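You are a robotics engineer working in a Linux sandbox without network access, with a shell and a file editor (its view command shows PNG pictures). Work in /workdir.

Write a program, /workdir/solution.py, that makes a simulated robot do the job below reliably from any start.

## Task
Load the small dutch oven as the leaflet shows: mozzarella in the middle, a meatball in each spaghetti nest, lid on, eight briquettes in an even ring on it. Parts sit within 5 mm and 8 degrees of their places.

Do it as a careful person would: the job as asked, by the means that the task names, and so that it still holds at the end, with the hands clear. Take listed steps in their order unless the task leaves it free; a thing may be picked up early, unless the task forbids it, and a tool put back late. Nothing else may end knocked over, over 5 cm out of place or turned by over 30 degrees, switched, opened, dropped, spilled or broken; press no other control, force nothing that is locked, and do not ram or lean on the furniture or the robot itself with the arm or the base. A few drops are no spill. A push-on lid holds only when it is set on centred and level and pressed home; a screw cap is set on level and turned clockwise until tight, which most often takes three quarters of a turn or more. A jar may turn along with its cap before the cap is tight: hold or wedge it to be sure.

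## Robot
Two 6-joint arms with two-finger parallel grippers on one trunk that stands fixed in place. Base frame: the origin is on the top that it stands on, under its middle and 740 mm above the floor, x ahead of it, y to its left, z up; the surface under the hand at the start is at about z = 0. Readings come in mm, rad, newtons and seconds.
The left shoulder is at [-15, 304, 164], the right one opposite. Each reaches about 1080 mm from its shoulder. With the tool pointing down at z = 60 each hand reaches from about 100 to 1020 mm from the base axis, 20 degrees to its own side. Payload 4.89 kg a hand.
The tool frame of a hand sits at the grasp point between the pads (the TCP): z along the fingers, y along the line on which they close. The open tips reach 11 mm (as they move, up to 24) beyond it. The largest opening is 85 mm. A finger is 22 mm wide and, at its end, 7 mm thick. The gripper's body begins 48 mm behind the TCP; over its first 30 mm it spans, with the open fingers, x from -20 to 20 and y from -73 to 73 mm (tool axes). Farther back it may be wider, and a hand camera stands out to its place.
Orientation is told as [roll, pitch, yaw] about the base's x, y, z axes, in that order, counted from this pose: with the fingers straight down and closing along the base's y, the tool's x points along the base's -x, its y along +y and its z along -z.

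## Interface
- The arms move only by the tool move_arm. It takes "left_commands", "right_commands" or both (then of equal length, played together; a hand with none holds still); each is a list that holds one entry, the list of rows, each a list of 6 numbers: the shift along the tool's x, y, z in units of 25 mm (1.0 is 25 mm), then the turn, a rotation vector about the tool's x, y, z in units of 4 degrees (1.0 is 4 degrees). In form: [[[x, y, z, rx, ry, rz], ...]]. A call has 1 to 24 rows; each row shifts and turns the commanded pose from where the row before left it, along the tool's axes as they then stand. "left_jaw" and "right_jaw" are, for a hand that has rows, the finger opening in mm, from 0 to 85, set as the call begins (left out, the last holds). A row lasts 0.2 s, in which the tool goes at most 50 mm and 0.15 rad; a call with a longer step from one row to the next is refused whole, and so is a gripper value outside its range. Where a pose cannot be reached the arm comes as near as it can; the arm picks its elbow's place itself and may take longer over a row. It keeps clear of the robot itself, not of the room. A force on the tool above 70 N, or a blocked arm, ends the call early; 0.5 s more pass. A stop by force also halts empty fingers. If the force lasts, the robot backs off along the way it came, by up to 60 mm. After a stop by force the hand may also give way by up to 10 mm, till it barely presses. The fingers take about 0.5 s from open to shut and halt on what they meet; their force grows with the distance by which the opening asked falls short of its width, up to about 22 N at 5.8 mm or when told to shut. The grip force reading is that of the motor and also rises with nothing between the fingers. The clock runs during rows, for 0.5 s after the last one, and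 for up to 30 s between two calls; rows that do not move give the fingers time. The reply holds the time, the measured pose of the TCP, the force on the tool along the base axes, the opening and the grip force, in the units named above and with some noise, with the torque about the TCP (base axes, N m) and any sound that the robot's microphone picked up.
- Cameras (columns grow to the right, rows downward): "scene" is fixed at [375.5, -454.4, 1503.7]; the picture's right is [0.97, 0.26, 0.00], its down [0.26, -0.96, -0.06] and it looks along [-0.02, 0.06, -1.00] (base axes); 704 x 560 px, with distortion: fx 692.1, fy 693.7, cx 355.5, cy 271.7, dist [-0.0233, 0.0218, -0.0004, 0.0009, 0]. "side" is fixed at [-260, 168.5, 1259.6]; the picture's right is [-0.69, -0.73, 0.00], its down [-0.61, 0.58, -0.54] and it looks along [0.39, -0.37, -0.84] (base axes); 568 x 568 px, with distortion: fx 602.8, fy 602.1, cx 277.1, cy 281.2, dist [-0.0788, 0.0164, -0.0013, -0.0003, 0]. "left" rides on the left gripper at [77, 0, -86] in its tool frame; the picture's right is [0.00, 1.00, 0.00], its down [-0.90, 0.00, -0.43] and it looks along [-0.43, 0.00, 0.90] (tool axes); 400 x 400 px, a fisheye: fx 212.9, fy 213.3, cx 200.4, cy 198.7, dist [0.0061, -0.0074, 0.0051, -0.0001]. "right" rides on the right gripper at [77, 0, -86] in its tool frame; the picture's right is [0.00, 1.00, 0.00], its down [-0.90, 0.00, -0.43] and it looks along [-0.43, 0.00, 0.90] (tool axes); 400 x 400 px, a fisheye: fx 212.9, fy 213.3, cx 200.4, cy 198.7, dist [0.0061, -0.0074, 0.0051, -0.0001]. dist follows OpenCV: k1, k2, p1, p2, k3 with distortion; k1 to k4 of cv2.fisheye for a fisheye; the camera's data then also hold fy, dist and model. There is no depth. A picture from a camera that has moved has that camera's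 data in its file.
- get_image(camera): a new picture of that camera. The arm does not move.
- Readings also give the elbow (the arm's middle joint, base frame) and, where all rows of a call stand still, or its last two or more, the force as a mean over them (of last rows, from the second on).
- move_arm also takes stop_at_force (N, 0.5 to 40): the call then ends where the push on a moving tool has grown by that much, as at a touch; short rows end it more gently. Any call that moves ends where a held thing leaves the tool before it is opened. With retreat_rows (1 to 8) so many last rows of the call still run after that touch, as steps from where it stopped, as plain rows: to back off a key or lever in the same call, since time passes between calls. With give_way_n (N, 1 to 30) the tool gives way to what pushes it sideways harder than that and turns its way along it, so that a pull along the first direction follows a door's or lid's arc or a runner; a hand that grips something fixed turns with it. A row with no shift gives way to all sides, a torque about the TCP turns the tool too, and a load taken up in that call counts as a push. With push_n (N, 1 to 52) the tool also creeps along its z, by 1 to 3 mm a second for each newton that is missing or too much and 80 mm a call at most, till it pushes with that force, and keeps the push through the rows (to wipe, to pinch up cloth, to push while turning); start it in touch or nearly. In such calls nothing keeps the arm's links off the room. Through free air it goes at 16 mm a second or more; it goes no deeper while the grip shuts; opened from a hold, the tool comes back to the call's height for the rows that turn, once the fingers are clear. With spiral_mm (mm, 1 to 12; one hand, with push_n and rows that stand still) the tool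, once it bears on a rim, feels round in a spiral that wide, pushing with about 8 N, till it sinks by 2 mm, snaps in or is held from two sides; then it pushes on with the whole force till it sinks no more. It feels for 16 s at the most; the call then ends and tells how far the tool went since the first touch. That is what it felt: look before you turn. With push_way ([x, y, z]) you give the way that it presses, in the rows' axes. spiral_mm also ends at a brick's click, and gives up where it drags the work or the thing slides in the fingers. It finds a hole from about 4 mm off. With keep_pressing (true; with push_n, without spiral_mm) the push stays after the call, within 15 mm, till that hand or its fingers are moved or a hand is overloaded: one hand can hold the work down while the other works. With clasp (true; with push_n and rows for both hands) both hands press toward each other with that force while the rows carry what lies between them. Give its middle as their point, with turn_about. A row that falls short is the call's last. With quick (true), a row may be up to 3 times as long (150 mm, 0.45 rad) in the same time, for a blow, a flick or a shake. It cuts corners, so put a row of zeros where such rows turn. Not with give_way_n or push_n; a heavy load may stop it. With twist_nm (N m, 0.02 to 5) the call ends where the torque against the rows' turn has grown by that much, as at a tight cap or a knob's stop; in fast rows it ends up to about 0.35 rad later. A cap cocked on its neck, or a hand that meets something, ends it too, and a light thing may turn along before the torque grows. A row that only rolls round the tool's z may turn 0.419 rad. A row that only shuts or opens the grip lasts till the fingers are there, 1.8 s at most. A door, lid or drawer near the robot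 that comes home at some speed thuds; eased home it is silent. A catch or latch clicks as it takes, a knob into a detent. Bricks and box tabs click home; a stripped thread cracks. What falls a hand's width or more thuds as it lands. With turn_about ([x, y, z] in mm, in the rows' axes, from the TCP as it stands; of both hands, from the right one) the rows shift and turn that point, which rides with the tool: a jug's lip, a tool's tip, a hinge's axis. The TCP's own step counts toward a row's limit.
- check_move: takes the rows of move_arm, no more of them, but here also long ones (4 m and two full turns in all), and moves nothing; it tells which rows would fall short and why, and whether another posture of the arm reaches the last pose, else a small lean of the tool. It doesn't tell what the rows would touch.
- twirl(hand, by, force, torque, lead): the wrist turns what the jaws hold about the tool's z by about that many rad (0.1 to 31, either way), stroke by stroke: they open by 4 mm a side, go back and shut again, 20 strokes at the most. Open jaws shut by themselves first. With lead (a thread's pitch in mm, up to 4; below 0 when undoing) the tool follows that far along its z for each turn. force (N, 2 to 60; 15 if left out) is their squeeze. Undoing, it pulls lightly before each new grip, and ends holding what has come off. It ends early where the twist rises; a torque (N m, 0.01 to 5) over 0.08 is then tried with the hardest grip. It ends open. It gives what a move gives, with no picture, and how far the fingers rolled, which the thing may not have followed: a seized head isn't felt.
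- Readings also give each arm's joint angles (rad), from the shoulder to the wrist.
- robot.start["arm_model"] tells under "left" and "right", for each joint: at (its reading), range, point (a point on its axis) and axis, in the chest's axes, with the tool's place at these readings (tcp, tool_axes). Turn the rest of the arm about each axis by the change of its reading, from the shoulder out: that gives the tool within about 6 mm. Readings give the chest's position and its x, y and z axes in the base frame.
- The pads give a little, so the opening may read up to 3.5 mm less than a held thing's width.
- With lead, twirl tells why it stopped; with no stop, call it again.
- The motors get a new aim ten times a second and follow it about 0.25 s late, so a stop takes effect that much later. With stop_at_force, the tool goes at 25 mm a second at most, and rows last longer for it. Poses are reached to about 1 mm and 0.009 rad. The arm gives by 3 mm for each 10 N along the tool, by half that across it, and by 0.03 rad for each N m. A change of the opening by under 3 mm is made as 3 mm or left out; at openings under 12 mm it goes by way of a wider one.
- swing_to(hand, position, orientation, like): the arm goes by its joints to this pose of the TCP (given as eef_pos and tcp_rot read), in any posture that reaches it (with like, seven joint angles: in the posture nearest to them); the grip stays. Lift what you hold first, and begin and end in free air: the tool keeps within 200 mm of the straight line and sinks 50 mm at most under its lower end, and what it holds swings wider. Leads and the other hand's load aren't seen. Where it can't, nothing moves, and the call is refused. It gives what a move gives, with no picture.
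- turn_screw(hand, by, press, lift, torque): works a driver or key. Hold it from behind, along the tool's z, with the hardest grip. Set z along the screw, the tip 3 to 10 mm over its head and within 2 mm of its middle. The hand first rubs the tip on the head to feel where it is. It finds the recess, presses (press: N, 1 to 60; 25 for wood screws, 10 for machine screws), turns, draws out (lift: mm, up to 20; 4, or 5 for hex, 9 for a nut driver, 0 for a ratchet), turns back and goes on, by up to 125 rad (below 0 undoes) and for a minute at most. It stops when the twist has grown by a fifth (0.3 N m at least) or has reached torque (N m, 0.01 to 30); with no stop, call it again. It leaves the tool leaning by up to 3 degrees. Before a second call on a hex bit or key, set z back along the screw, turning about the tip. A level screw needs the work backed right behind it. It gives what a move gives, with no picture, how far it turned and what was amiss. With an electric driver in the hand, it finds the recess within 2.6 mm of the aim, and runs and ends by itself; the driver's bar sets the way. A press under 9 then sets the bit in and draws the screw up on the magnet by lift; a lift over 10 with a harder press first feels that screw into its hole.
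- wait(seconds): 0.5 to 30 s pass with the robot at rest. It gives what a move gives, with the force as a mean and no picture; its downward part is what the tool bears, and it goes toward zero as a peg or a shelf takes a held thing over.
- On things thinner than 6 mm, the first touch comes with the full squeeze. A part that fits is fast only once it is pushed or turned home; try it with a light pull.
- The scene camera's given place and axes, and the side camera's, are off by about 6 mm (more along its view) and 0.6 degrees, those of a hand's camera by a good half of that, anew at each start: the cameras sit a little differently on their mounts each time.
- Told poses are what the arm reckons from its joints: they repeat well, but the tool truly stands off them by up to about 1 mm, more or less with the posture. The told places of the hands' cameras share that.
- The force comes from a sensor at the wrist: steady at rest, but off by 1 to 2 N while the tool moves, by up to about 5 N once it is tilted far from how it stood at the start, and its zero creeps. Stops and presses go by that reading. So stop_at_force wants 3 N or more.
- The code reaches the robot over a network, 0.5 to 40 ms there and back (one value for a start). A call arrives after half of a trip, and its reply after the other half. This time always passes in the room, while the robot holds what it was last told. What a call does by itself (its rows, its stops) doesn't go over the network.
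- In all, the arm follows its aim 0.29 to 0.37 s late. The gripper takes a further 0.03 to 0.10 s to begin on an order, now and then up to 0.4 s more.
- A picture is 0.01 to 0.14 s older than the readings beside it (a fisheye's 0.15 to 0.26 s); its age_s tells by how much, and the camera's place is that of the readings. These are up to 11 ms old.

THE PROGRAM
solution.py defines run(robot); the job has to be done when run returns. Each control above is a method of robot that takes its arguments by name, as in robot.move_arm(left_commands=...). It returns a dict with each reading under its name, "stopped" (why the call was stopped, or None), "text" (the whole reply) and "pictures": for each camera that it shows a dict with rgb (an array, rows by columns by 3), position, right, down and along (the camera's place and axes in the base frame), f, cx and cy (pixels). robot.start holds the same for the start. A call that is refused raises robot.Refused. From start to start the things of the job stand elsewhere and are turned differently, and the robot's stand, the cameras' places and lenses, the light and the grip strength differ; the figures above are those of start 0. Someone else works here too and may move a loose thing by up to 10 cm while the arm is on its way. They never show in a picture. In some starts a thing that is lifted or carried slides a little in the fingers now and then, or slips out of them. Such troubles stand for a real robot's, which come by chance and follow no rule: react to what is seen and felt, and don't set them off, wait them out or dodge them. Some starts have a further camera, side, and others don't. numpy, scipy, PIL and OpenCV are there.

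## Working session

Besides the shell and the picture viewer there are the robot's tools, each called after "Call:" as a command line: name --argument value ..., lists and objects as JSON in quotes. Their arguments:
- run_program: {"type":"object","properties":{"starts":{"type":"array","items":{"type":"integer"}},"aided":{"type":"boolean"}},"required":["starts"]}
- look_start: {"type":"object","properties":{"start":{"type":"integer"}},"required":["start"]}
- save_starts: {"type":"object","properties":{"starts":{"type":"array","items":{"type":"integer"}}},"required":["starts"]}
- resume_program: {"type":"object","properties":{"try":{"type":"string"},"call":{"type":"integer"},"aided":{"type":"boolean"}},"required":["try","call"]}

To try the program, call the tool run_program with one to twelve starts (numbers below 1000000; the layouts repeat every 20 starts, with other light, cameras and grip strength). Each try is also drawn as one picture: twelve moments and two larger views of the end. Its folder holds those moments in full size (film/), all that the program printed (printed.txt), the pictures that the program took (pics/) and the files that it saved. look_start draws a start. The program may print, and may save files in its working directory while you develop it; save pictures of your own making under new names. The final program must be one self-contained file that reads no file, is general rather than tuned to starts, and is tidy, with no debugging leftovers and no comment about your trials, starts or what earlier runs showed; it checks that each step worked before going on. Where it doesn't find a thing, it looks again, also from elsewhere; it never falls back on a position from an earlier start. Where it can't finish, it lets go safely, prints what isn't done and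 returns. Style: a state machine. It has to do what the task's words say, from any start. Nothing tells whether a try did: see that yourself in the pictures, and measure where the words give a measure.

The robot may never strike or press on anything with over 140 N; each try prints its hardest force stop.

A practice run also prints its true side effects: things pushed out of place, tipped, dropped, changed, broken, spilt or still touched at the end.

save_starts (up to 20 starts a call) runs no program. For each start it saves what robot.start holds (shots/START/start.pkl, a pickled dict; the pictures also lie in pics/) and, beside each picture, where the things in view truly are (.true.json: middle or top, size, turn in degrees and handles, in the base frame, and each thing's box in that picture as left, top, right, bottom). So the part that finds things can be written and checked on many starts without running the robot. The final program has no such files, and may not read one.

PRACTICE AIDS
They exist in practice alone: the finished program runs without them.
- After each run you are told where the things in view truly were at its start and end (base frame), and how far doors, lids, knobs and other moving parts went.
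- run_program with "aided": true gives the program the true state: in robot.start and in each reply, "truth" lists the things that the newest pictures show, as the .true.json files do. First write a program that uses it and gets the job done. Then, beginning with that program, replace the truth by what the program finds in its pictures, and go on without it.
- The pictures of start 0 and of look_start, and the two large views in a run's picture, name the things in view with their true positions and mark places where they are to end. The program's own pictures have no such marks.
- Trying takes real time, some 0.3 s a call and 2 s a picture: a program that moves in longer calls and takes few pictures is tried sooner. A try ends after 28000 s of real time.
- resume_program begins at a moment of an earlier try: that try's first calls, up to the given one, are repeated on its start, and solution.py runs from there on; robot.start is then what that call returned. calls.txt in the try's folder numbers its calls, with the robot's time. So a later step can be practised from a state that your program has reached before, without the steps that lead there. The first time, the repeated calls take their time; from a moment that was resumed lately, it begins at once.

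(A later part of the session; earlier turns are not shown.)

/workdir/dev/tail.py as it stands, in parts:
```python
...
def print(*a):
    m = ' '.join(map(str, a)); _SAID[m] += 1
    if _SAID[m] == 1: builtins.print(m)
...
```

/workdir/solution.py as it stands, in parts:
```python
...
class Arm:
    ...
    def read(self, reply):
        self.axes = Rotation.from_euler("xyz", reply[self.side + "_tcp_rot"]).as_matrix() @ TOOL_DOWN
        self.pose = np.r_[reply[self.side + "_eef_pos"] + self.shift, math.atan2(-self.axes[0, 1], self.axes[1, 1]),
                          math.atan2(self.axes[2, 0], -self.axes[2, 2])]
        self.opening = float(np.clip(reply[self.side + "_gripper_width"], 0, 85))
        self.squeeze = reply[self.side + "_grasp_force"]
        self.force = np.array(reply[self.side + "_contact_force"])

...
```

```bash
cd /workdir/dev; sed -n 860,1260p ../solution.py
```

```text
class Snag(Exception):
    """A step didn't go as it should."""


LEANS = np.array([0, 7, -7, 14, -14, 21, -21, 28, -28, 35, 42, 49]) * DEG
HOOK_LEANS = np.array([0, 14, 25, 35, 45, 55]) * DEG
WAY_UP = (0, 15, 35, 60, 85, 115)
HOVER = 35.0             # a hand stops this far above a place, to look and then to feel its way down
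LID_HOVER = 70.0         # leaves room for a lid that hangs askew
SIGHT_ANGLE = 13 * DEG   # between the tool's z and the line of sight to what is looked at
STROKE = 4.5             # of the jaws on a delicate thing: short, but more than the least they can make
FAINT_GRIP = 0.25        # newtons: the pads touch something
LIGHT_GRIP = 1.1         # newtons: enough to lift a delicate thing


class Arm:
    """One arm: weighs poses, finds ways between them, moves and takes pictures."""

    def __init__(self, robot, side, room):
        self.robot, self.side, self.room = robot, side, room
        start = robot.start
        shoulder = np.array(start["arm_model"][side]["point"][0]) @ np.array(start["chest axes"])
        self.chain = Chain(shoulder + start["chest position"])
        self.other = None    # the other arm
        self.mount = None    # the camera's correction, once it is measured
        self.load = None     # the kind of thing that is in the hand
        self.looks = []      # what it has looked at since its last grip, and at which yaw
        self.misses = []     # the poses in which a grip has failed
        self.shift = np.zeros(3)           # from the told TCP to where the camera would see it
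        self.doubt = np.diag([1.0, 1, 0])  # the covariance of that shift
        self.dice = np.random.default_rng(0)
        self.read(start)
        self.rest = self.pose

    def read(self, reply):
        self.axes = Rotation.from_euler("xyz", reply[self.side + "_tcp_rot"]).as_matrix() @ TOOL_DOWN
        self.pose = np.r_[reply[self.side + "_eef_pos"] + self.shift, math.atan2(-self.axes[0, 1], self.axes[1, 1]),
                          math.atan2(self.axes[2, 0], -self.axes[2, 2])]
        self.opening = float(np.clip(reply[self.side + "_gripper_width"], 0, 85))
        self.squeeze = reply[self.side + "_grasp_force"]
        self.force = np.array(reply[self.side + "_contact_force"])

    # ------------------------------------------------------------ planning

    def gaps(self, poses, opening, load, other_pose):
        """For each pose the arm's ease, its links' gap to the room, and the balls of the hand and of its load."""
        tool = hand_balls(opening)
        links, hand, ease = self.chain.posture(poses, tool, load_balls(load))
        hand, carried = hand[:, :len(tool)], hand[:, len(tool):]
        other = np.concatenate(self.other.chain.posture(other_pose[None], hand_balls(85)[:10], load_balls(None))[:2], 1)
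        between = gap_between(np.concatenate([links, hand[:, :10], carried], 1), other) - 20
        return np.minimum(ease, between), self.room.gap(links[:, 3:]) - 6, hand, carried

    def swivel_range(self):
        """The swivels that the shoulder's drum, which sticks out sideways, can get to past the oven."""
        swivels = np.arange(-160, 161) * DEG
        drum = self.chain.shoulder + DRUM_OFFSET * heading(swivels + self.chain.sign * math.pi / 2)
        free = self.room.gap(np.c_[drum, np.full(len(drum), DRUM_RADIUS)][:, None]) > 6
        stretches, _ = ndimage.label(free)
        own = stretches == stretches[np.argmin(abs(swivels - self.chain.to_polar(self.pose)[0]) + 9 * ~free)]
        return swivels[own].min(), swivels[own].max()

    def cost(self, poses, opening, heights=(0,), taken=None, load=None):
        """How awkward each pose is, and the way up from it; infinite if it can't be had."""
        flat = poses.reshape(-1, 5)
        swivel, (least, most) = self.chain.to_polar(flat)[:, 0], self.swivel_range()
        cost = np.where((swivel < least) | (swivel > most), np.inf, 0.0)
        for height in heights:
            open_ = np.isfinite(cost)
            if open_.any():
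                ease, links, hand, _ = self.gaps(raised(flat[open_], height), opening, load, self.other.rest)
                gap = self.room.free(hand, taken)
                tight = np.exp(-np.maximum([ease / 20, links / 12, gap / 3], -1)).T @ [2, 3, 3]
                worse = np.where(np.min([ease, links, gap + 2], 0) < 0, np.inf, tight + self.room.overhang(hand) / 120)
                cost[open_] = np.maximum(cost[open_], worse)
        return cost.reshape(poses.shape[:-1])

    def travel(self, poses):
        """A small cost for the turn of the wrist that it takes to get to each pose."""
        return abs(self.chain.to_polar(poses)[..., 3] - self.chain.to_polar(self.pose)[3]) / 8

    def steps(self, begin, end, stride):
        """Poses, a row apart, on the way between two that is straight in polar terms."""
        begin, end = self.chain.to_polar(begin), self.chain.to_polar(end)
        change = np.diff(self.chain.from_polar(np.linspace(begin, end, 21)), axis=0) * 20
        rows = max(length(change[:, :3]).max() / stride, length(change[:, 3:]).max() / 0.125,
                   abs(end[0] - begin[0]) / 0.09)
        pace = np.r_[0.5, np.ones(max(math.ceil(rows) - 1, 0)), 0.5]
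        return self.chain.from_polar(begin + (end - begin) * (np.cumsum(pace) / pace.sum())[:, None])

    def detours(self, goal, count):
        """The corners of ways to a pose, best first: up, across and down at several levels, then a number
        of ways across through poses that are drawn at random, some of which turn steadily while they draw in
        or rise. The lid goes high, since it may tip in the fingers."""
        low, high = sorted((self.pose[2], goal[2]))
        wanted = high if self.load is LID else low
        levels = sorted({max(level, low) for level in (wanted, 90, 130, 170, 210, 260, 330, 420)},
                        key=lambda level: (level < wanted, abs(level - wanted)))
        ends = np.array([[raised(pose, max(level - pose[2], 0)) for pose in (self.pose, goal)] for level in levels])
        yield from ([self.pose, *pair, goal] for pair in ends)
        least, most = self.swivel_range()
        ends = self.chain.to_polar(ends[self.dice.integers(len(ends), size=count)])
        drawn = self.dice.uniform([least, 250, 200, -2.8, -0.3], [most, 700, 620, 2.8, 0.8], (count, 2, 5))
        vias = np.choose(self.dice.integers(3, size=drawn.shape), [ends[:, :1], ends[:, 1:], drawn])
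        steady = ends[:, :1] + np.diff(ends, axis=1) * np.sort(self.dice.random((count, 2, 1)), 1)
        vias[::3] = np.where([False, True, True, False, False], drawn, steady)[::3]
        ways = np.concatenate([ends[:, :1], vias, ends[:, 1:]], 1)
        lengths = length(np.diff(ways, axis=1) * [500, 1, 1, 150, 150]).sum(1) + ways[:, 0, 2] + ways[:, -1, 2]
        yield from ([self.pose, *self.chain.from_polar(way), goal] for way in ways[np.argsort(lengths)])

    def path(self, corners, stride):
        legs = [(begin, end) for begin, end in zip(corners, corners[1:]) if length(end - begin) > 1e-6]
        return np.concatenate([corners[:1]] + [self.steps(begin, end, stride) for begin, end in legs])

    def clears(self, path, taken):
        """Whether a path clears the room. It has to keep a wider margin away from its ends,
        and may lead out of a tight place but not further into it."""
        aside = np.min([apart(path, end) + 150 * length(wrap(path[:, 3:] - end[3:])) for end in path[[0, -1]]], 0)
        ease, links, *balls = self.gaps(path, self.opening, self.load, self.other.pose)
        slack = np.array([ease, links, self.room.free(np.concatenate(balls, 1), taken) - np.clip(aside - 3, 2, 15)])
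        return np.all(slack >= np.minimum(np.maximum.accumulate(slack, 1), 0) - 1)

    def routes(self, goal, taken, count):
        """The rows' poses of the ways to a pose that clear the room, between the rows as well."""
        for corners in self.detours(goal, count):
            path = self.path(corners, 30 if self.load else 42)
            if self.clears(path, taken) and self.clears(self.path(corners, 7), taken):
                yield path

    # ------------------------------------------------------------ moving

    def rows(self, poses):
        """Rows for move_arm that lead through poses from the measured one."""
        places, axes = np.vstack([self.pose[:3], poses[:, :3]]), np.concatenate([self.axes[None], tool_axes(poses)])
        shifts = np.einsum("nij,ni->nj", axes[:-1], np.diff(places, axis=0))
        turns = Rotation.from_matrix(np.einsum("nij,nik->njk", axes[:-1], axes[1:])).as_rotvec()
        return np.c_[shifts / 25, turns / (4 * DEG)].tolist()

    def send(self, rows, **options):
        """Plays rows. True if they ended at a touch that was asked for."""
        for first in range(0, len(rows), 24):
            reply = self.robot.move_arm(**{self.side + "_commands": [rows[first:first + 24]]}, **options)
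            self.read(reply)
            stopped = reply["stopped"] or ""
            if "left the tool" in stopped:
                self.load = None
            if "as was asked" in stopped:
                return True
            if stopped or "out of reach" in reply["text"]:
                raise Snag(stopped or "the arm fell short of a pose")
        return False

    def reachable(self, path):
        sparse = path[np.unique(np.linspace(0, len(path) - 1, 24).round().astype(int))]
        try:
            return "short" not in self.robot.check_move(**{self.side + "_commands": [self.rows(sparse)]})["text"]
        except self.robot.Refused:
            return True

    def go(self, poses, costs, hover=0.0, taken=None):
        """Goes to, or hovers over, the best of the poses to which there is a way; gives its index."""
        poses, costs = poses.reshape(-1, 5), (costs + self.travel(poses)).ravel()
        best = np.argsort(costs)[:min(8, np.isfinite(costs).sum())]
        for index, count in [(index, 0) for index in best] + [(index, 400) for index in best[:3]]:
            for path in islice(self.routes(raised(poses[index], hover), taken, count), 12 if count else 2):
                if self.reachable(np.vstack([path, poses[index]])):
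                    self.send(self.rows(np.vstack([path[1:], path[-1], path[-1]])))
                    return index
        raise Snag("there is no free way for the " + self.side + " arm")

    def slide(self, pose, stride, touch=None):
        """Goes straight to a near pose. True if it ended early at a touch of that many newtons."""
        change = np.r_[pose[:3] - self.pose[:3], wrap(pose[3:] - self.pose[3:])]
        count = max(math.ceil(length(change[:3]) / stride), math.ceil(length(change[3:]) / 0.03), 1)
        poses = self.pose + change * np.minimum(np.arange(1, count + 2) / count, 1)[:, None]
        return self.send(self.rows(poses), **({"stop_at_force": touch} if touch else {}))

    def rise(self, height):
        self.slide(raised(self.pose, height), 10)

    def clear_off(self):
        """Rises clear of small parts, and of the oven's rim if that is near."""
        near = apart(self.pose, self.room.oven.place) < RIM_RADIUS + 70
        height = max(min(HOVER + 10, 250 - self.pose[2]), (RIM_Z + 55) * near - self.pose[2])
        if height > 0:
            self.rise(height)

    def jaws(self, opening):
        order = {self.side + "_commands": [[[0.0] * 6] * 4], self.side + "_jaw": float(opening)}
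        self.read(self.robot.move_arm(**order))

    def mean_squeeze(self):
        forces = []
        for _ in range(3):
            self.read(self.robot.wait(seconds=0.5))
            forces.append(self.squeeze)
        return np.mean(forces)

    def holds(self, grip):
        """Whether the jaws bear on a thing of the right width."""
        return abs(self.opening - grip.width) < 8 and (self.squeeze > 3 or self.mean_squeeze() > FAINT_GRIP)

    def shut_on(self, grip):
        """Shuts the jaws; true if they hold the thing. On a delicate one they shut in short
        strokes, each a little further than the last, till the pads just bear."""
        if not grip.feel:
            self.jaws(grip.shut)
            return self.holds(grip)
        asked = grip.shut
        while asked > grip.width - 6:
            if abs(self.opening - asked - STROKE) > 3:
                self.jaws(asked + STROKE)
            self.jaws(asked)
            force = self.mean_squeeze()
            if force > LIGHT_GRIP:
                return True
            asked -= grip.feel / 4 if force > FAINT_GRIP else grip.feel
        return False

    def park(self):
        if length(self.pose[:3] - self.rest[:3]) > 15:
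            self.choose_rest()
            self.go(self.rest, np.zeros(()))

    def choose_rest(self):
        """A high pose, swung as far to the arm's own side as the oven lets it."""
        least, most = self.swivel_range()
        swivel = np.clip(-60 * DEG * self.chain.sign, least + 8 * DEG, most - 8 * DEG)
        self.rest = self.chain.from_polar(np.array([swivel, 340, 510, 0, 0]))

    # ------------------------------------------------------------ looking

    def view(self):
        picture = self.robot.get_image(camera=self.side)["pictures"][self.side]
        return View(picture, self.opening, np.zeros(6) if self.mount is None else self.mount)

    def align(self, miss, yaw):
        """Refines the shift with how far a thing shows from where it was let go at a yaw. Only
        the part along the line on which the jaws close counts, since they centre it there."""
        across = heading(yaw + math.pi / 2)
        gain = self.doubt @ across / (across @ self.doubt @ across + 0.4)
        step = gain * np.clip(miss @ across, -2.5, 2.5)
        self.shift, self.pose = self.shift + step, self.pose + np.r_[step, 0, 0]
        self.doubt = self.doubt - np.outer(gain, across @ self.doubt)

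    def lookouts(self, point, distance):
        """Poses that show a point from about a distance, with their costs. Nearly above it is best,
        and a side from which it has just been seen is avoided."""
        yaws, slants, farther = np.meshgrid(ANY_TURN, np.array([0, -13, 12, -26, 24, 36, 48]) * DEG, [1, 1.2, 1.5])
        poses = np.zeros((*yaws.shape, 5))
        poses[..., 3], poses[..., 4] = yaws, SIGHT_ANGLE + slants
        sight = distance * farther[..., None] * [-math.sin(SIGHT_ANGLE), 0, math.cos(SIGHT_ANGLE)]
        poses[..., :3] = point - np.einsum("...ij,...j->...i", tool_axes(poses), CAMERA_IN_TOOL + sight)
        costs = self.cost(poses, self.opening, load=self.load) + (slants / (14 * DEG)) ** 2 + 6 * (farther - 1)
        for seen, yaw in self.looks:
            costs += (apart(seen, point) < 30) * 3 * np.exp(-(wrap(yaws - yaw) / (60 * DEG)) ** 2)
        return poses, costs

    def look_at(self, point, distance):
        self.go(*self.lookouts(point, distance))
        self.looks.append((point, self.pose[3]))
        return self.view()

    def best_grip(self, thing, goal):
        """The best grip for a thing: the cost of its poses, with the best way to put it on the goal."""
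        options = []
        for rank, grip in enumerate(thing.kind.grips):
            takes, puts = (grip_poses(spot, grip, grip.turns, LEANS) for spot in (thing, goal))
            cost = self.cost(takes, grip.opened, WAY_UP, thing, thing.kind) + (LEANS / thing.kind.lean) ** 2 + rank
            cost += sum(2 * (apart(takes, miss) < 20) * np.cos(takes[..., 3] - miss[3]) ** 2 for miss in self.misses)
            useful = np.isfinite(cost).any(0)
            cost[:, useful] += self.cost(puts[:, useful], grip.released, WAY_UP, thing, thing.kind).min(0)
            options.append((cost, takes, grip))
        return min(options, key=lambda option: option[0].min())

    def best_drag(self, lid, goal):
        """The best way to pull the lid towards the leaflet by its rim: a cost that includes the grip
        afterwards, the pose of the shut fingers inside the rim, and the shift. If no pull leads to a
        grip, the best is one that brings the lid nearest to the oven and the leaflet."""
        options, home = [(np.inf, None, None)], lid.place
        others = replace(self.room, things=[thing for thing in self.room.things if thing is not lid])
        rim = np.c_[AROUND[::3] * (LID_RADIUS - 8), np.full(len(AROUND[::3]), 8)]
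        for way in ANY_TURN:
            poses = np.zeros((5, len(HOOK_LEANS), 5))
            poses[..., 3], poses[..., 4] = way + np.arange(-60, 61, 30)[:, None] * DEG, HOOK_LEANS
            poses[..., :3] = home + heading(way) * (LID_RINGS[0].radius - 21) - tool_axes(poses)[..., 2] * tip_reach(0)
            poses[..., 2] += LID_FACE + 3 + 11 * np.sin(poses[..., 4])
            cost = self.cost(poses, 0, WAY_UP) + (HOOK_LEANS / (35 * DEG)) ** 6
            for shift in heading(way) * np.arange(30, 210, 25)[:, None]:
                lid.place = home + shift
                lifted = rim + np.c_[lid.place + UP * np.array([[24], [60], [95]]), np.zeros(3)][:, None]
                if (np.isinf(cost).all() or others.gap(lifted).min() < 10
                        or apart(lid.place, self.chain.shoulder) < LID_RADIUS + 90
                        or apart(lid.place, others.leaflet.place) > apart(home, others.leaflet.place)):
                    break
                cost = np.maximum(cost, self.cost(poses + np.r_[shift, 0, 0], 0, WAY_UP))
                remote = 15 + (apart(lid.place, others.oven.place) + apart(lid.place, others.leaflet.place)) / 80
                options.append((cost.min() / 3 + length(shift) / 150 + min(self.best_grip(lid, goal)[0].min(), remote),
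                                poses[np.unravel_index(cost.argmin(), cost.shape)], shift))
            lid.place = home
        return min(options, key=lambda option: option[0])


# ---------------------------------------------------------------- the job

class State(Enum):
    SURVEY = auto()    # find the oven and the leaflet
    MEASURE = auto()   # measure the oven's place and turn, and the mount of the hand's camera
    INSPECT = auto()   # look at the oven and take up the first step that isn't done
    SEARCH = auto()    # look round for the thing that the step needs
    APPROACH = auto()  # choose the thing and the arm, and look closely
    DRAG = auto()      # pull the lid to where its handle can be taken
    PICK = auto()
    PLACE = auto()
    RECOVER = auto()   # get clear after a snag
    FINISH = auto()
    END = auto()


PLAN = ([(MOZZARELLA, 0, 0)]
        + [(kind, NEST_RING, turn * DEG) for kind in (NEST, MEATBALL) for turn in (0, 120, 240)]
        + [(LID, 0, 90 * DEG)]
        + [(BRIQUETTE, BRIQUETTE_RING, turn * DEG) for turn in (225, 180, 270, 135, 315, 90, 0, 45)])
LID_STEP = 7
MOST_TRIES, MOST_SNAGS, MOST_STATES = 9, 30, 400
TIGHT, LOOSE = (3.0, 6 * DEG), (4.5, 7.5 * DEG)  # how far off a part may seem, at first and later
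AWKWARD = 5                                      # the cost of a grip above which the lid is dragged first


class Job:
    def __init__(self, robot):
        self.robot, self.room = robot, Room()
        self.arm, other = (Arm(robot, side, self.room) for side in ("right", "left"))
        self.arm.other, other.other = other, self.arm
        self.done = set()        # the steps of the plan that were seen to be done
        self.tries = Counter()
        self.snags = 0
        self.step = None
        self.goal = None         # where the thing of the present step is to go
        self.sure = False        # whether the oven has been measured since the last grip
        self.thing = None
        self.close_view = None
        self.mottling = Mottling()
        self.lost_oven = False
        self.turn_known_at = None  # where the oven stood when its turn was measured
        self.held = None         # the grip and the lean, while the thing is in the hand
        self.put = None          # the arm, the spot and the hand's yaw of the last thing let go
        self.vacated = []        # spots from which things were taken
        self.troubles = []       # arms and places at which a grip has failed
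        self.hints = []          # places at which a thing was lost

    def run(self):
        state, count = State.SURVEY, 0
        while state is not State.END:
            count += 1
            if count > MOST_STATES or self.snags > MOST_SNAGS:
                state = State.FINISH
            try:
                state = getattr(self, state.name.lower())()
            except (Snag, self.robot.Refused) as snag:
                print(f"{state.name.lower()}: {snag}")
                self.snags += 1
                state = {State.SURVEY: State.FINISH, State.FINISH: State.END}.get(state, State.RECOVER)

    # ------------------------------------------------------------ states

    def survey(self):
        room, arms = self.room, (self.arm, self.arm.other)
        pictures = self.robot.start["pictures"]
        hands = [View(pictures[arm.side], arm.opening) for arm in arms]
        for _ in range(4):
            place = find_oven(hands + [View(pictures[name]) for name in ("scene", "side") if name in pictures])
            if place is not None:
                hands.sort(key=lambda view: apart(view.place, place))
                room.leaflet = find_leaflet(hands[0], place) or find_leaflet(hands[1], place)
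            if room.leaflet:
                break
            for arm in arms:
                arm.rise(70)
            hands, pictures = [arm.view() for arm in arms], self.robot.get_image(camera="scene")["pictures"]
        else:
            raise Snag("the oven and the leaflet don't show")
        fit = fit_rings(hands[:1], OVEN_RINGS, place)
        room.oven = Spot(fit[0] if fit else place)
        room.ground = [[*room.oven.place[:2], 130]] + [[*arm.chain.shoulder[:2], 150] for arm in arms]
        for arm in arms:
            arm.choose_rest()
        return State.MEASURE

    def measure(self):
        room, views = self.room, []
        if not self.held:
            self.use(self.arm_to_see(room.oven.place + UP * RIM_Z, 190))
        arm, self.sure = self.arm, False
        calibrate = arm.mount is None
        for distance, aside in ((340, 0), (190, 0), (250, 70), (250, -70)) if calibrate else ((300, 0), (215, 0)):
            views.append(arm.look_at(room.oven.place + [0, aside, (self.level() + RIM_Z) / 2], distance))
            fit = self.fit_oven(views, room.oven.place, calibrate)
            if fit is None and self.spot_oven(views[-1]):
                return State.INSPECT
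```

```bash
cd /workdir/dev; sed -n 1260,1663p ../solution.py
```

```text
                return State.INSPECT
            if fit is None:
                raise Snag("the oven isn't where it was")
            self.move_oven(fit[0], room.oven.yaw)
        if self.turn_known_at is None or apart(self.turn_known_at, fit[0]) > 4:
            self.move_oven(fit[0], room.oven.yaw + self.oven_turn(views))
            self.turn_known_at = fit[0]
        self.sure, self.lost_oven = True, False
        if calibrate:
            arm.mount = fit[2]
            for view in views:
                self.scan(view, room.oven.place, 480, renew=False)
        return State.PLACE if self.held else State.INSPECT

    def inspect(self):
        room = self.room
        self.use(self.arm_to_see(room.oven.place + UP * RIM_Z, 190))
        if self.arm.mount is None or (self.lost_oven and not self.lid_astray()):
            return State.MEASURE
        view = self.arm.look_at(room.oven.place + UP * self.level(), 215)
        if self.lid_astray():
            guesses = [room.lid().place, *spot_lids(view, room.lid().place, 130)]
            if not any(self.see_lid(view, place) for place in guesses):
                room.things.remove(room.lid())
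                raise Snag("the lid isn't on the oven")
        elif fit := self.sight_oven(view):
            self.move_oven(fit[0], room.oven.yaw)
        else:
            return State.MEASURE
        self.scan(view, room.oven.place, RIM_RADIUS)
        self.learn_aim()
        checked = {LID_STEP, None}
        while (step := self.open_step()) not in checked and self.tries[step]:
            checked.add(step)
            goal = self.goal_of(step)
            self.scan(self.arm.look_at(goal.middle, 175), goal.place, 45)
        return self.take_up(step)

    def search(self):
        room, kind, visited = self.room, self.goal.kind, []
        kin = [thing.place for thing in room.things if thing.kind in FOOD and kind in FOOD and not room.on_oven(thing)]
        round_oven = [room.oven.place + [x, y, 0] for y in (250, -250, 0, 480, -480) for x in (-120, 120)]
        for distance in (330, 230):
            for point in self.hints[::-1] + kin + round_oven:
                if any(apart(point, place) < 90 and distance == far for place, far in visited):
                    continue
                visited.append((point, distance))
                try:
                    self.arm = self.arm_to_see(at_height(point, 0), distance)
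                    self.arm.other.park()
                    self.scan(self.arm.look_at(at_height(point, 0), distance), point, distance)
                except Snag as snag:
                    print(f"search: {snag}")
                if self.spares():
                    return State.APPROACH
        print(f"No {kind.name} is to be found.")
        return State.FINISH

    def approach(self):
        room = self.room
        if not self.spares():
            return State.SEARCH
        arm, thing = self.choose(self.spares())
        self.use(arm)
        if arm.mount is None:
            return State.MEASURE
        self.close_view = arm.look_at(thing.middle, 230 if thing.kind is LID else 180)
        self.scan(self.close_view, thing.place, 130)
        self.thing = room.nearest(thing.kind, thing.place, 15)
        if self.thing is None:
            self.hints.append(thing.place)
            return State.APPROACH
        for other in room.things:
            if (other.kind is thing.kind is BRIQUETTE and not room.on_oven(other)
                    and apart(other.place, thing.place) < 80 and room.shows(self.close_view, other)):
                self.mottling.learn(self.close_view, other)
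        if self.thing.overturned:
            self.tries[self.step] += 1
            self.troubles.append((arm, self.thing.place))
            raise Snag("the nest lies upside down")
        if thing.kind is LID and not room.covered() and arm.best_grip(self.thing, self.goal)[0].min() > AWKWARD:
            return State.DRAG
        return State.PICK

    def drag(self):
        arm, lid = self.arm, self.thing
        cost, pose, shift = arm.best_drag(lid, self.goal)
        if cost >= arm.best_grip(lid, self.goal)[0].min():
            return State.PICK
        arm.jaws(0)
        arm.go(pose, np.zeros(()), HOVER)
        if arm.slide(pose, 5, touch=6):
            raise Snag("the fingers met something on their way to the lid's rim")
        slack = shift / length(shift) * 6
        arm.slide(pose + np.r_[shift + slack, 0, 0], 8)
        lid.place = lid.place + shift
        arm.slide(pose + np.r_[shift, 0, 0], 4)
        arm.clear_off()
        arm.jaws(85)
        return State.APPROACH

    def pick(self):
        arm, thing = self.arm, self.thing
        self.tries[self.step] += 1
        self.troubles.append((arm, thing.place))
        cost, takes, grip = arm.best_grip(thing, self.goal)
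        arm.jaws(grip.opened)
        turn, lean = np.unravel_index(arm.go(takes, cost, HOVER, thing), cost.shape)
        self.confirm(thing, arm.view())
        pose = grip_poses(thing, grip, grip.turns, LEANS)[turn, lean]
        arm.misses.append(pose)
        if arm.slide(raised(pose, 22), 5, touch=5) or arm.slide(pose, 2.5, touch=5):
            if arm.pose[2] - pose[2] > 5:
                raise Snag(f"the fingers met something on their way to the {thing.kind.name}")
            arm.rise(1)
        if not arm.shut_on(grip):
            raise Snag(f"the fingers missed the {thing.kind.name}")
        self.room.things.remove(thing)
        if not self.room.on_oven(thing):
            self.vacated.append(replace(thing))
        self.held, self.sure, arm.load, arm.looks = (grip, LEANS[lean]), False, thing.kind, []
        arm.rise(HOVER)
        if not arm.holds(grip):
            raise Snag(f"the {thing.kind.name} has stayed behind")
        self.troubles.pop()
        arm.misses.pop()
        return State.PLACE

    def place(self):
        arm, goal, (grip, lean) = self.arm, self.goal, self.held
        over_rim = max(RIM_Z + 25 - goal.place[2], 50)
        hover = LID_HOVER if goal.kind is LID else over_rim if self.room.on_oven(goal) else HOVER
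        puts = grip_poses(goal, grip, grip.turns, np.array([lean]))[:, 0]
        pose = puts[arm.go(puts, arm.cost(puts, grip.released, WAY_UP, load=goal.kind), hover)]
        view = arm.view()
        if not arm.holds(grip):
            raise Snag(f"the {goal.kind.name} is no longer in the hand")
        if self.room.on_oven(goal):
            if goal.kind is LID:
                lid = fit_lid([view], goal.place + UP * hover)
                hangs_true = lid and apart(lid.place, goal.place) < 5.5 and lid.tilt < 5 * DEG
                if self.tries[self.step] < 4 and not hangs_true:
                    raise Snag("the lid has shifted in the fingers")
            elif not (self.sure or self.sight_oven(view)):
                return State.MEASURE
        arm.slide(raised(pose, 12), 5, touch=9 if goal.kind is LID else 5)
        arm.slide(raised(pose, -3 if goal.kind is LID else -0.5), 1, touch=9 if goal.kind is LID else 3.5)
        if arm.pose[2] - pose[2] > 12 and self.room.on_oven(goal):
            raise Snag(f"the {goal.kind.name} met something above its place")
        self.put = arm, replace(goal, place=goal.place + at_height(arm.pose - pose, 0)), arm.pose[3]
        self.let_go(grip.released)
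        self.room.add(self.put[1])
        return State.INSPECT

    def recover(self):
        arm = self.arm
        arm.read(self.robot.wait(seconds=0.5))
        if arm.load and arm.holds(self.held[0]):
            arm.clear_off()
            self.goal = self.free_spot(arm.load)
            return State.PLACE
        lost, place = self.held, at_height(arm.pose, 0)
        if lost or arm.opening < 80:
            self.let_go(min(arm.opening + 5, 85))
        if lost:
            self.hints.append(place)
            self.scan(arm.look_at(place, 330), place, 330)
        return State.INSPECT

    def finish(self):
        arm = self.arm
        missing = Counter(kind.name for step, (kind, _, _) in enumerate(PLAN) if step not in self.done)
        print("Not done: " + ", ".join(f"{count} x {name}" for name, count in missing.items()) if missing
              else "The oven is loaded.")
        if arm.load:
            arm.slide(raised(arm.pose, -arm.pose[2]), 2.5, touch=4)
            self.let_go(self.held[0].released)
        if self.room.oven:
            arm.park()
        return State.END

    # ------------------------------------------------------------ deciding

    def goal_of(self, step):
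        (kind, radius, turn), oven = PLAN[step], self.room.oven
        if kind is LID:
            return Spot(oven.place + UP * LID_SEAT, oven.yaw + turn, LID)
        middle = (oven.place + self.room.lid().place) / 2 if kind is BRIQUETTE and self.room.covered() else oven.place
        place = middle + heading(oven.yaw + turn) * radius
        nest = kind is MEATBALL and self.room.nearest(NEST, place, 12)
        return self.room.stand(kind, (nest.place + place) / 2 if nest else place, oven.yaw + turn)

    def thing_on(self, step):
        """The thing that sits as a step wants it, if there is one."""
        goal = self.goal_of(step)
        settled = step in self.done or self.tries[step] > 2 or goal.kind in (MEATBALL, LID)
        reach, turn = LOOSE if settled else TIGHT
        thing = self.room.nearest(goal.kind, goal.place, reach)
        if (thing and abs(thing.place[2] - goal.place[2]) < 2 and thing.tilt < turn
                and not (goal.kind.period and abs(wrap(thing.yaw - goal.yaw, goal.kind.period)) > turn)):
            return thing
        return None

    def open_step(self):
        """Notes which steps are done, and gives the first that isn't."""
        hidden = self.done & set(range(LID_STEP)) if self.room.covered() else set()
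        self.done = hidden | {step for step in range(len(PLAN)) if self.thing_on(step)}
        return min(set(range(len(PLAN))) - self.done, default=None)

    def take_up(self, step):
        """Sets the goal: the step's own, or a free spot for what is in its way."""
        room, self.step = self.room, step
        if step is None or self.tries[step] >= MOST_TRIES:
            return State.FINISH
        self.goal = self.goal_of(step)
        in_the_way = [room.lid()] if room.covered() and step <= LID_STEP else [
            thing for thing in self.strays() if thing.kind is not self.goal.kind
            and apart(thing.place, self.goal.place) < thing.kind.radius + self.goal.kind.radius + 8]
        if in_the_way:
            self.goal = self.free_spot(in_the_way[0].kind)
        return State.APPROACH

    def strays(self):
        """The things in or on the oven that don't sit as they should."""
        placed = [self.thing_on(step) for step in self.done]
        return [thing for thing in self.room.things if self.room.on_oven(thing) and thing not in placed
                and not (self.room.covered() and thing.place[2] < RIM_Z / 2)]

    def spares(self):
        """The things that could be taken to the goal; one that lies astray in the oven comes first."""
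        strays = [thing for thing in self.strays() if thing.kind is self.goal.kind]
        if strays or not self.room.on_oven(self.goal):
            return sorted(strays, key=lambda thing: apart(thing.place, self.goal.place))[:1]
        return [thing for thing in self.room.things if thing.kind is self.goal.kind and not self.room.on_oven(thing)]

    def free_spot(self, kind):
        """A spot off the oven where a thing can be put down."""
        for spot in self.vacated:
            if spot.kind is kind and all(apart(spot.place, thing.place) > kind.radius + thing.kind.radius
                                         for thing in self.room.things if not self.room.on_oven(thing)):
                return replace(spot, axis=UP)
        raise Snag(f"there is no free spot for the {kind.name}")

    def effort(self, arm, thing):
        """The cost of an arm's best way to deal with a thing."""
        cost = arm.best_grip(thing, self.goal)[0].min()
        if thing.kind is LID and cost > AWKWARD and not self.room.covered():
            return min(cost, arm.best_drag(thing, self.goal)[0])
        return cost

    def choose(self, things):
        """The arm and the thing that make the easiest grip."""
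        options = []
        for arm in (self.arm, self.arm.other):
            for thing in sorted(things, key=lambda thing: apart(thing.place, self.goal.place)):
                cost = min(self.effort(arm, thing), 30) + 2 * (arm is not self.arm)
                cost += 3 * sum(by is arm and apart(place, thing.place) < 15 for by, place in self.troubles)
                if cost < 2.5:
                    return arm, thing
                options.append((cost, arm, thing))
        return min(options, key=lambda option: option[0])[1:]

    def arm_to_see(self, point, distance):
        for arm in (self.arm, self.arm.other):
            if np.isfinite(arm.lookouts(point, distance)[1]).any():
                return arm
        raise Snag("neither hand can look there")

    # ------------------------------------------------------------ acting

    def use(self, arm):
        self.arm = arm
        arm.other.park()

    def let_go(self, opening):
        self.held = self.arm.load = None
        self.arm.jaws(opening)
        self.arm.clear_off()
        self.arm.jaws(85)

    # ------------------------------------------------------------ seeing

    def level(self):
        """The height of what shows from above in the middle of the oven."""
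        return LID_SEAT + LID_FACE if self.room.covered() else SAUCE_Z

    def fit_oven(self, views, rough, calibrate=False):
        """Fits the oven's rim and sauce, or the lid once that is on."""
        if LID_STEP not in self.done:
            return fit_rings(views, OVEN_RINGS, at_height(rough, 0), calibrate=calibrate)
        seat = self.room.lid().place - self.room.oven.place
        fit = fit_rings(views, LID_RINGS, at_height(rough, 0) + seat, calibrate=calibrate)
        return fit and (fit[0] - seat, *fit[1:])

    def confirm(self, thing, view):
        """Refines a thing's place, and its height, with a second view. If the oven screens
        it, the first view has to do, and the thing is taken to lie as low as it can."""
        if thing.kind is LID:
            seen = fit_lid([self.close_view, view], thing.place)
        elif thing.kind is BRIQUETTE and self.room.on_oven(thing):
            seen = thing
        else:
            seen = fit_part([self.close_view, view], thing)
        if seen is None and thing.kind is not LID and self.room.screens(view, thing):
            seen = thing if self.room.on_oven(thing) else replace(thing, place=at_height(thing.place, 0))
        if seen is None or apart(seen.place, thing.place) > (10 if seen.tilt and thing.kind is LID else 4):
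            raise Snag(f"the {thing.kind.name} isn't where it was")
        floor = min((0.0, thing.place[2]), key=lambda z: abs(z - seen.place[2]))
        rests = abs(floor - seen.place[2]) < 3
        thing.place = at_height(seen.place, (floor + seen.place[2]) / 2) if rests else seen.place

    def learn_aim(self):
        """Aligns the arm with its camera by the thing it has just let go, unless that may have settled."""
        if self.put:
            (arm, spot, yaw), self.put = self.put, None
            seen = self.room.nearest(spot.kind, spot.place, 5)
            if arm is self.arm and seen not in (None, spot) and spot.kind not in (MEATBALL, LID):
                arm.align(seen.place - spot.place, yaw)

    def sight_oven(self, view):
        """The oven's fit in a view, if it shows where it was."""
        fit = self.fit_oven([view], self.room.oven.place)
        return fit if fit and apart(fit[0], self.room.oven.place) < 3 else None

    def oven_turn(self, views):
        """How far the oven has turned: by its ears or, where the lid hides them, by the lid's handle."""
        oven, lid = self.room.oven, self.room.lid()
        if self.room.covered():
            return wrap(find_bar(views, lid.place, np.eye(3)) - lid.yaw, math.pi)
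        return wrap(find_ears(views, oven.place) - oven.yaw, math.pi)

    def move_oven(self, place, yaw):
        """Notes where the oven stands; what is in it, and a goal on it, go along."""
        room, oven = self.room, self.room.oven
        turn = Rotation.from_rotvec(UP * (yaw - oven.yaw))
        for spot in room.things + ([self.goal] if self.goal else []):
            if room.on_oven(spot):
                spot.place = at_height(place, 0) + turn.apply(spot.place - oven.place)
                spot.yaw = spot.yaw + yaw - oven.yaw
        oven.place, oven.yaw = at_height(place, 0), yaw
        room.ground[0][:2] = place[:2]

    def spot_oven(self, view):
        """Notes the rough place at which a view shows the oven. True if, instead, it shows the
        lid lying astray on it."""
        room, self.lost_oven = self.room, True
        lids = spot_lids(view, room.oven.place + UP * LID_SEAT, 130)
        for guess in lids if LID_STEP in self.done else [find_oven([view])]:
            if guess is not None and (fit := self.fit_oven([view], guess, self.arm.mount is None)):
                self.move_oven(fit[0], room.oven.yaw)
                return False
        return not (room.lid() or self.held) and any(self.see_lid(view, place) for place in lids)

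    def lid_astray(self):
        return self.room.covered() and LID_STEP not in self.done

    def see_lid(self, view, rough):
        lid = fit_lid([view], rough)
        if lid:
            self.room.things = [thing for thing in self.room.things if thing.kind is not LID]
            self.room.add(lid)
        return lid

    def find_parts(self, view, kind, centre, reach):
        """The parts of a kind that a view shows within reach of a place: on the table, in the oven or on its lid."""
        room, found = self.room, []
        if kind is BRIQUETTE and room.covered():
            found = [room.stand(kind, spot.place, spot.yaw)
                     for spot in self.mottling.find(view, room.lid().place + UP * LID_FACE, 88)
                     if apart(spot.place, centre) < reach]
        for level in [TRAY_Z] * (reach > RIM_RADIUS) + [SAUCE_Z] * (kind in FOOD and not room.covered()):
            for rough in spot_parts(view, kind, at_height(centre, level), reach):
                rough = room.stand(kind, rough.place, rough.yaw)
                spot = abs(rough.place[2] - level) < 15 and fit_part([view], rough)
                if (spot and not room.hides(view.place, spot.middle)
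                        and all(apart(spot.place, other.place) > 1.5 * kind.radius for other in found)):
                    found.append(spot)
        return found

    def scan(self, view, centre, reach, renew=True):
        """Notes the things that a view shows within reach of a place. To renew is to trust
        the view more than what was known."""
        room = self.room
        if not room.covered() and (renew or not room.lid()):
            lids = [place for place in spot_lids(view, at_height(centre, 0), reach)
                    if apart(place, room.oven.place) > SAUCE_RADIUS + LID_RADIUS - 10
                    and not room.hides(view.place, place)]
            if not any(self.see_lid(view, place) for place in lids) and (lid := room.nearest(LID, centre, reach / 2)):
                room.things.remove(lid)
        for kind in (*FOOD, BRIQUETTE):
            found = self.find_parts(view, kind, centre, reach)
            for thing in [thing for thing in room.things if thing.kind is kind]:
                again = [spot for spot in found if apart(spot.place, thing.place) < 1.5 * kind.radius]
                gone = apart(thing.place, centre) < reach - 10 and room.shows(view, thing)
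                if renew and (again or gone):
                    room.things.remove(thing)
                else:
                    found = [spot for spot in found if spot not in again]
            for spot in found:
                room.add(spot)


def run(robot):
    Job(robot).run()
```

```bash
cd /workdir; cp solution.py solution_059.py; python -c "import ast;ast.parse(open('solution.py').read());print('ok')"
```

```text
ok
```

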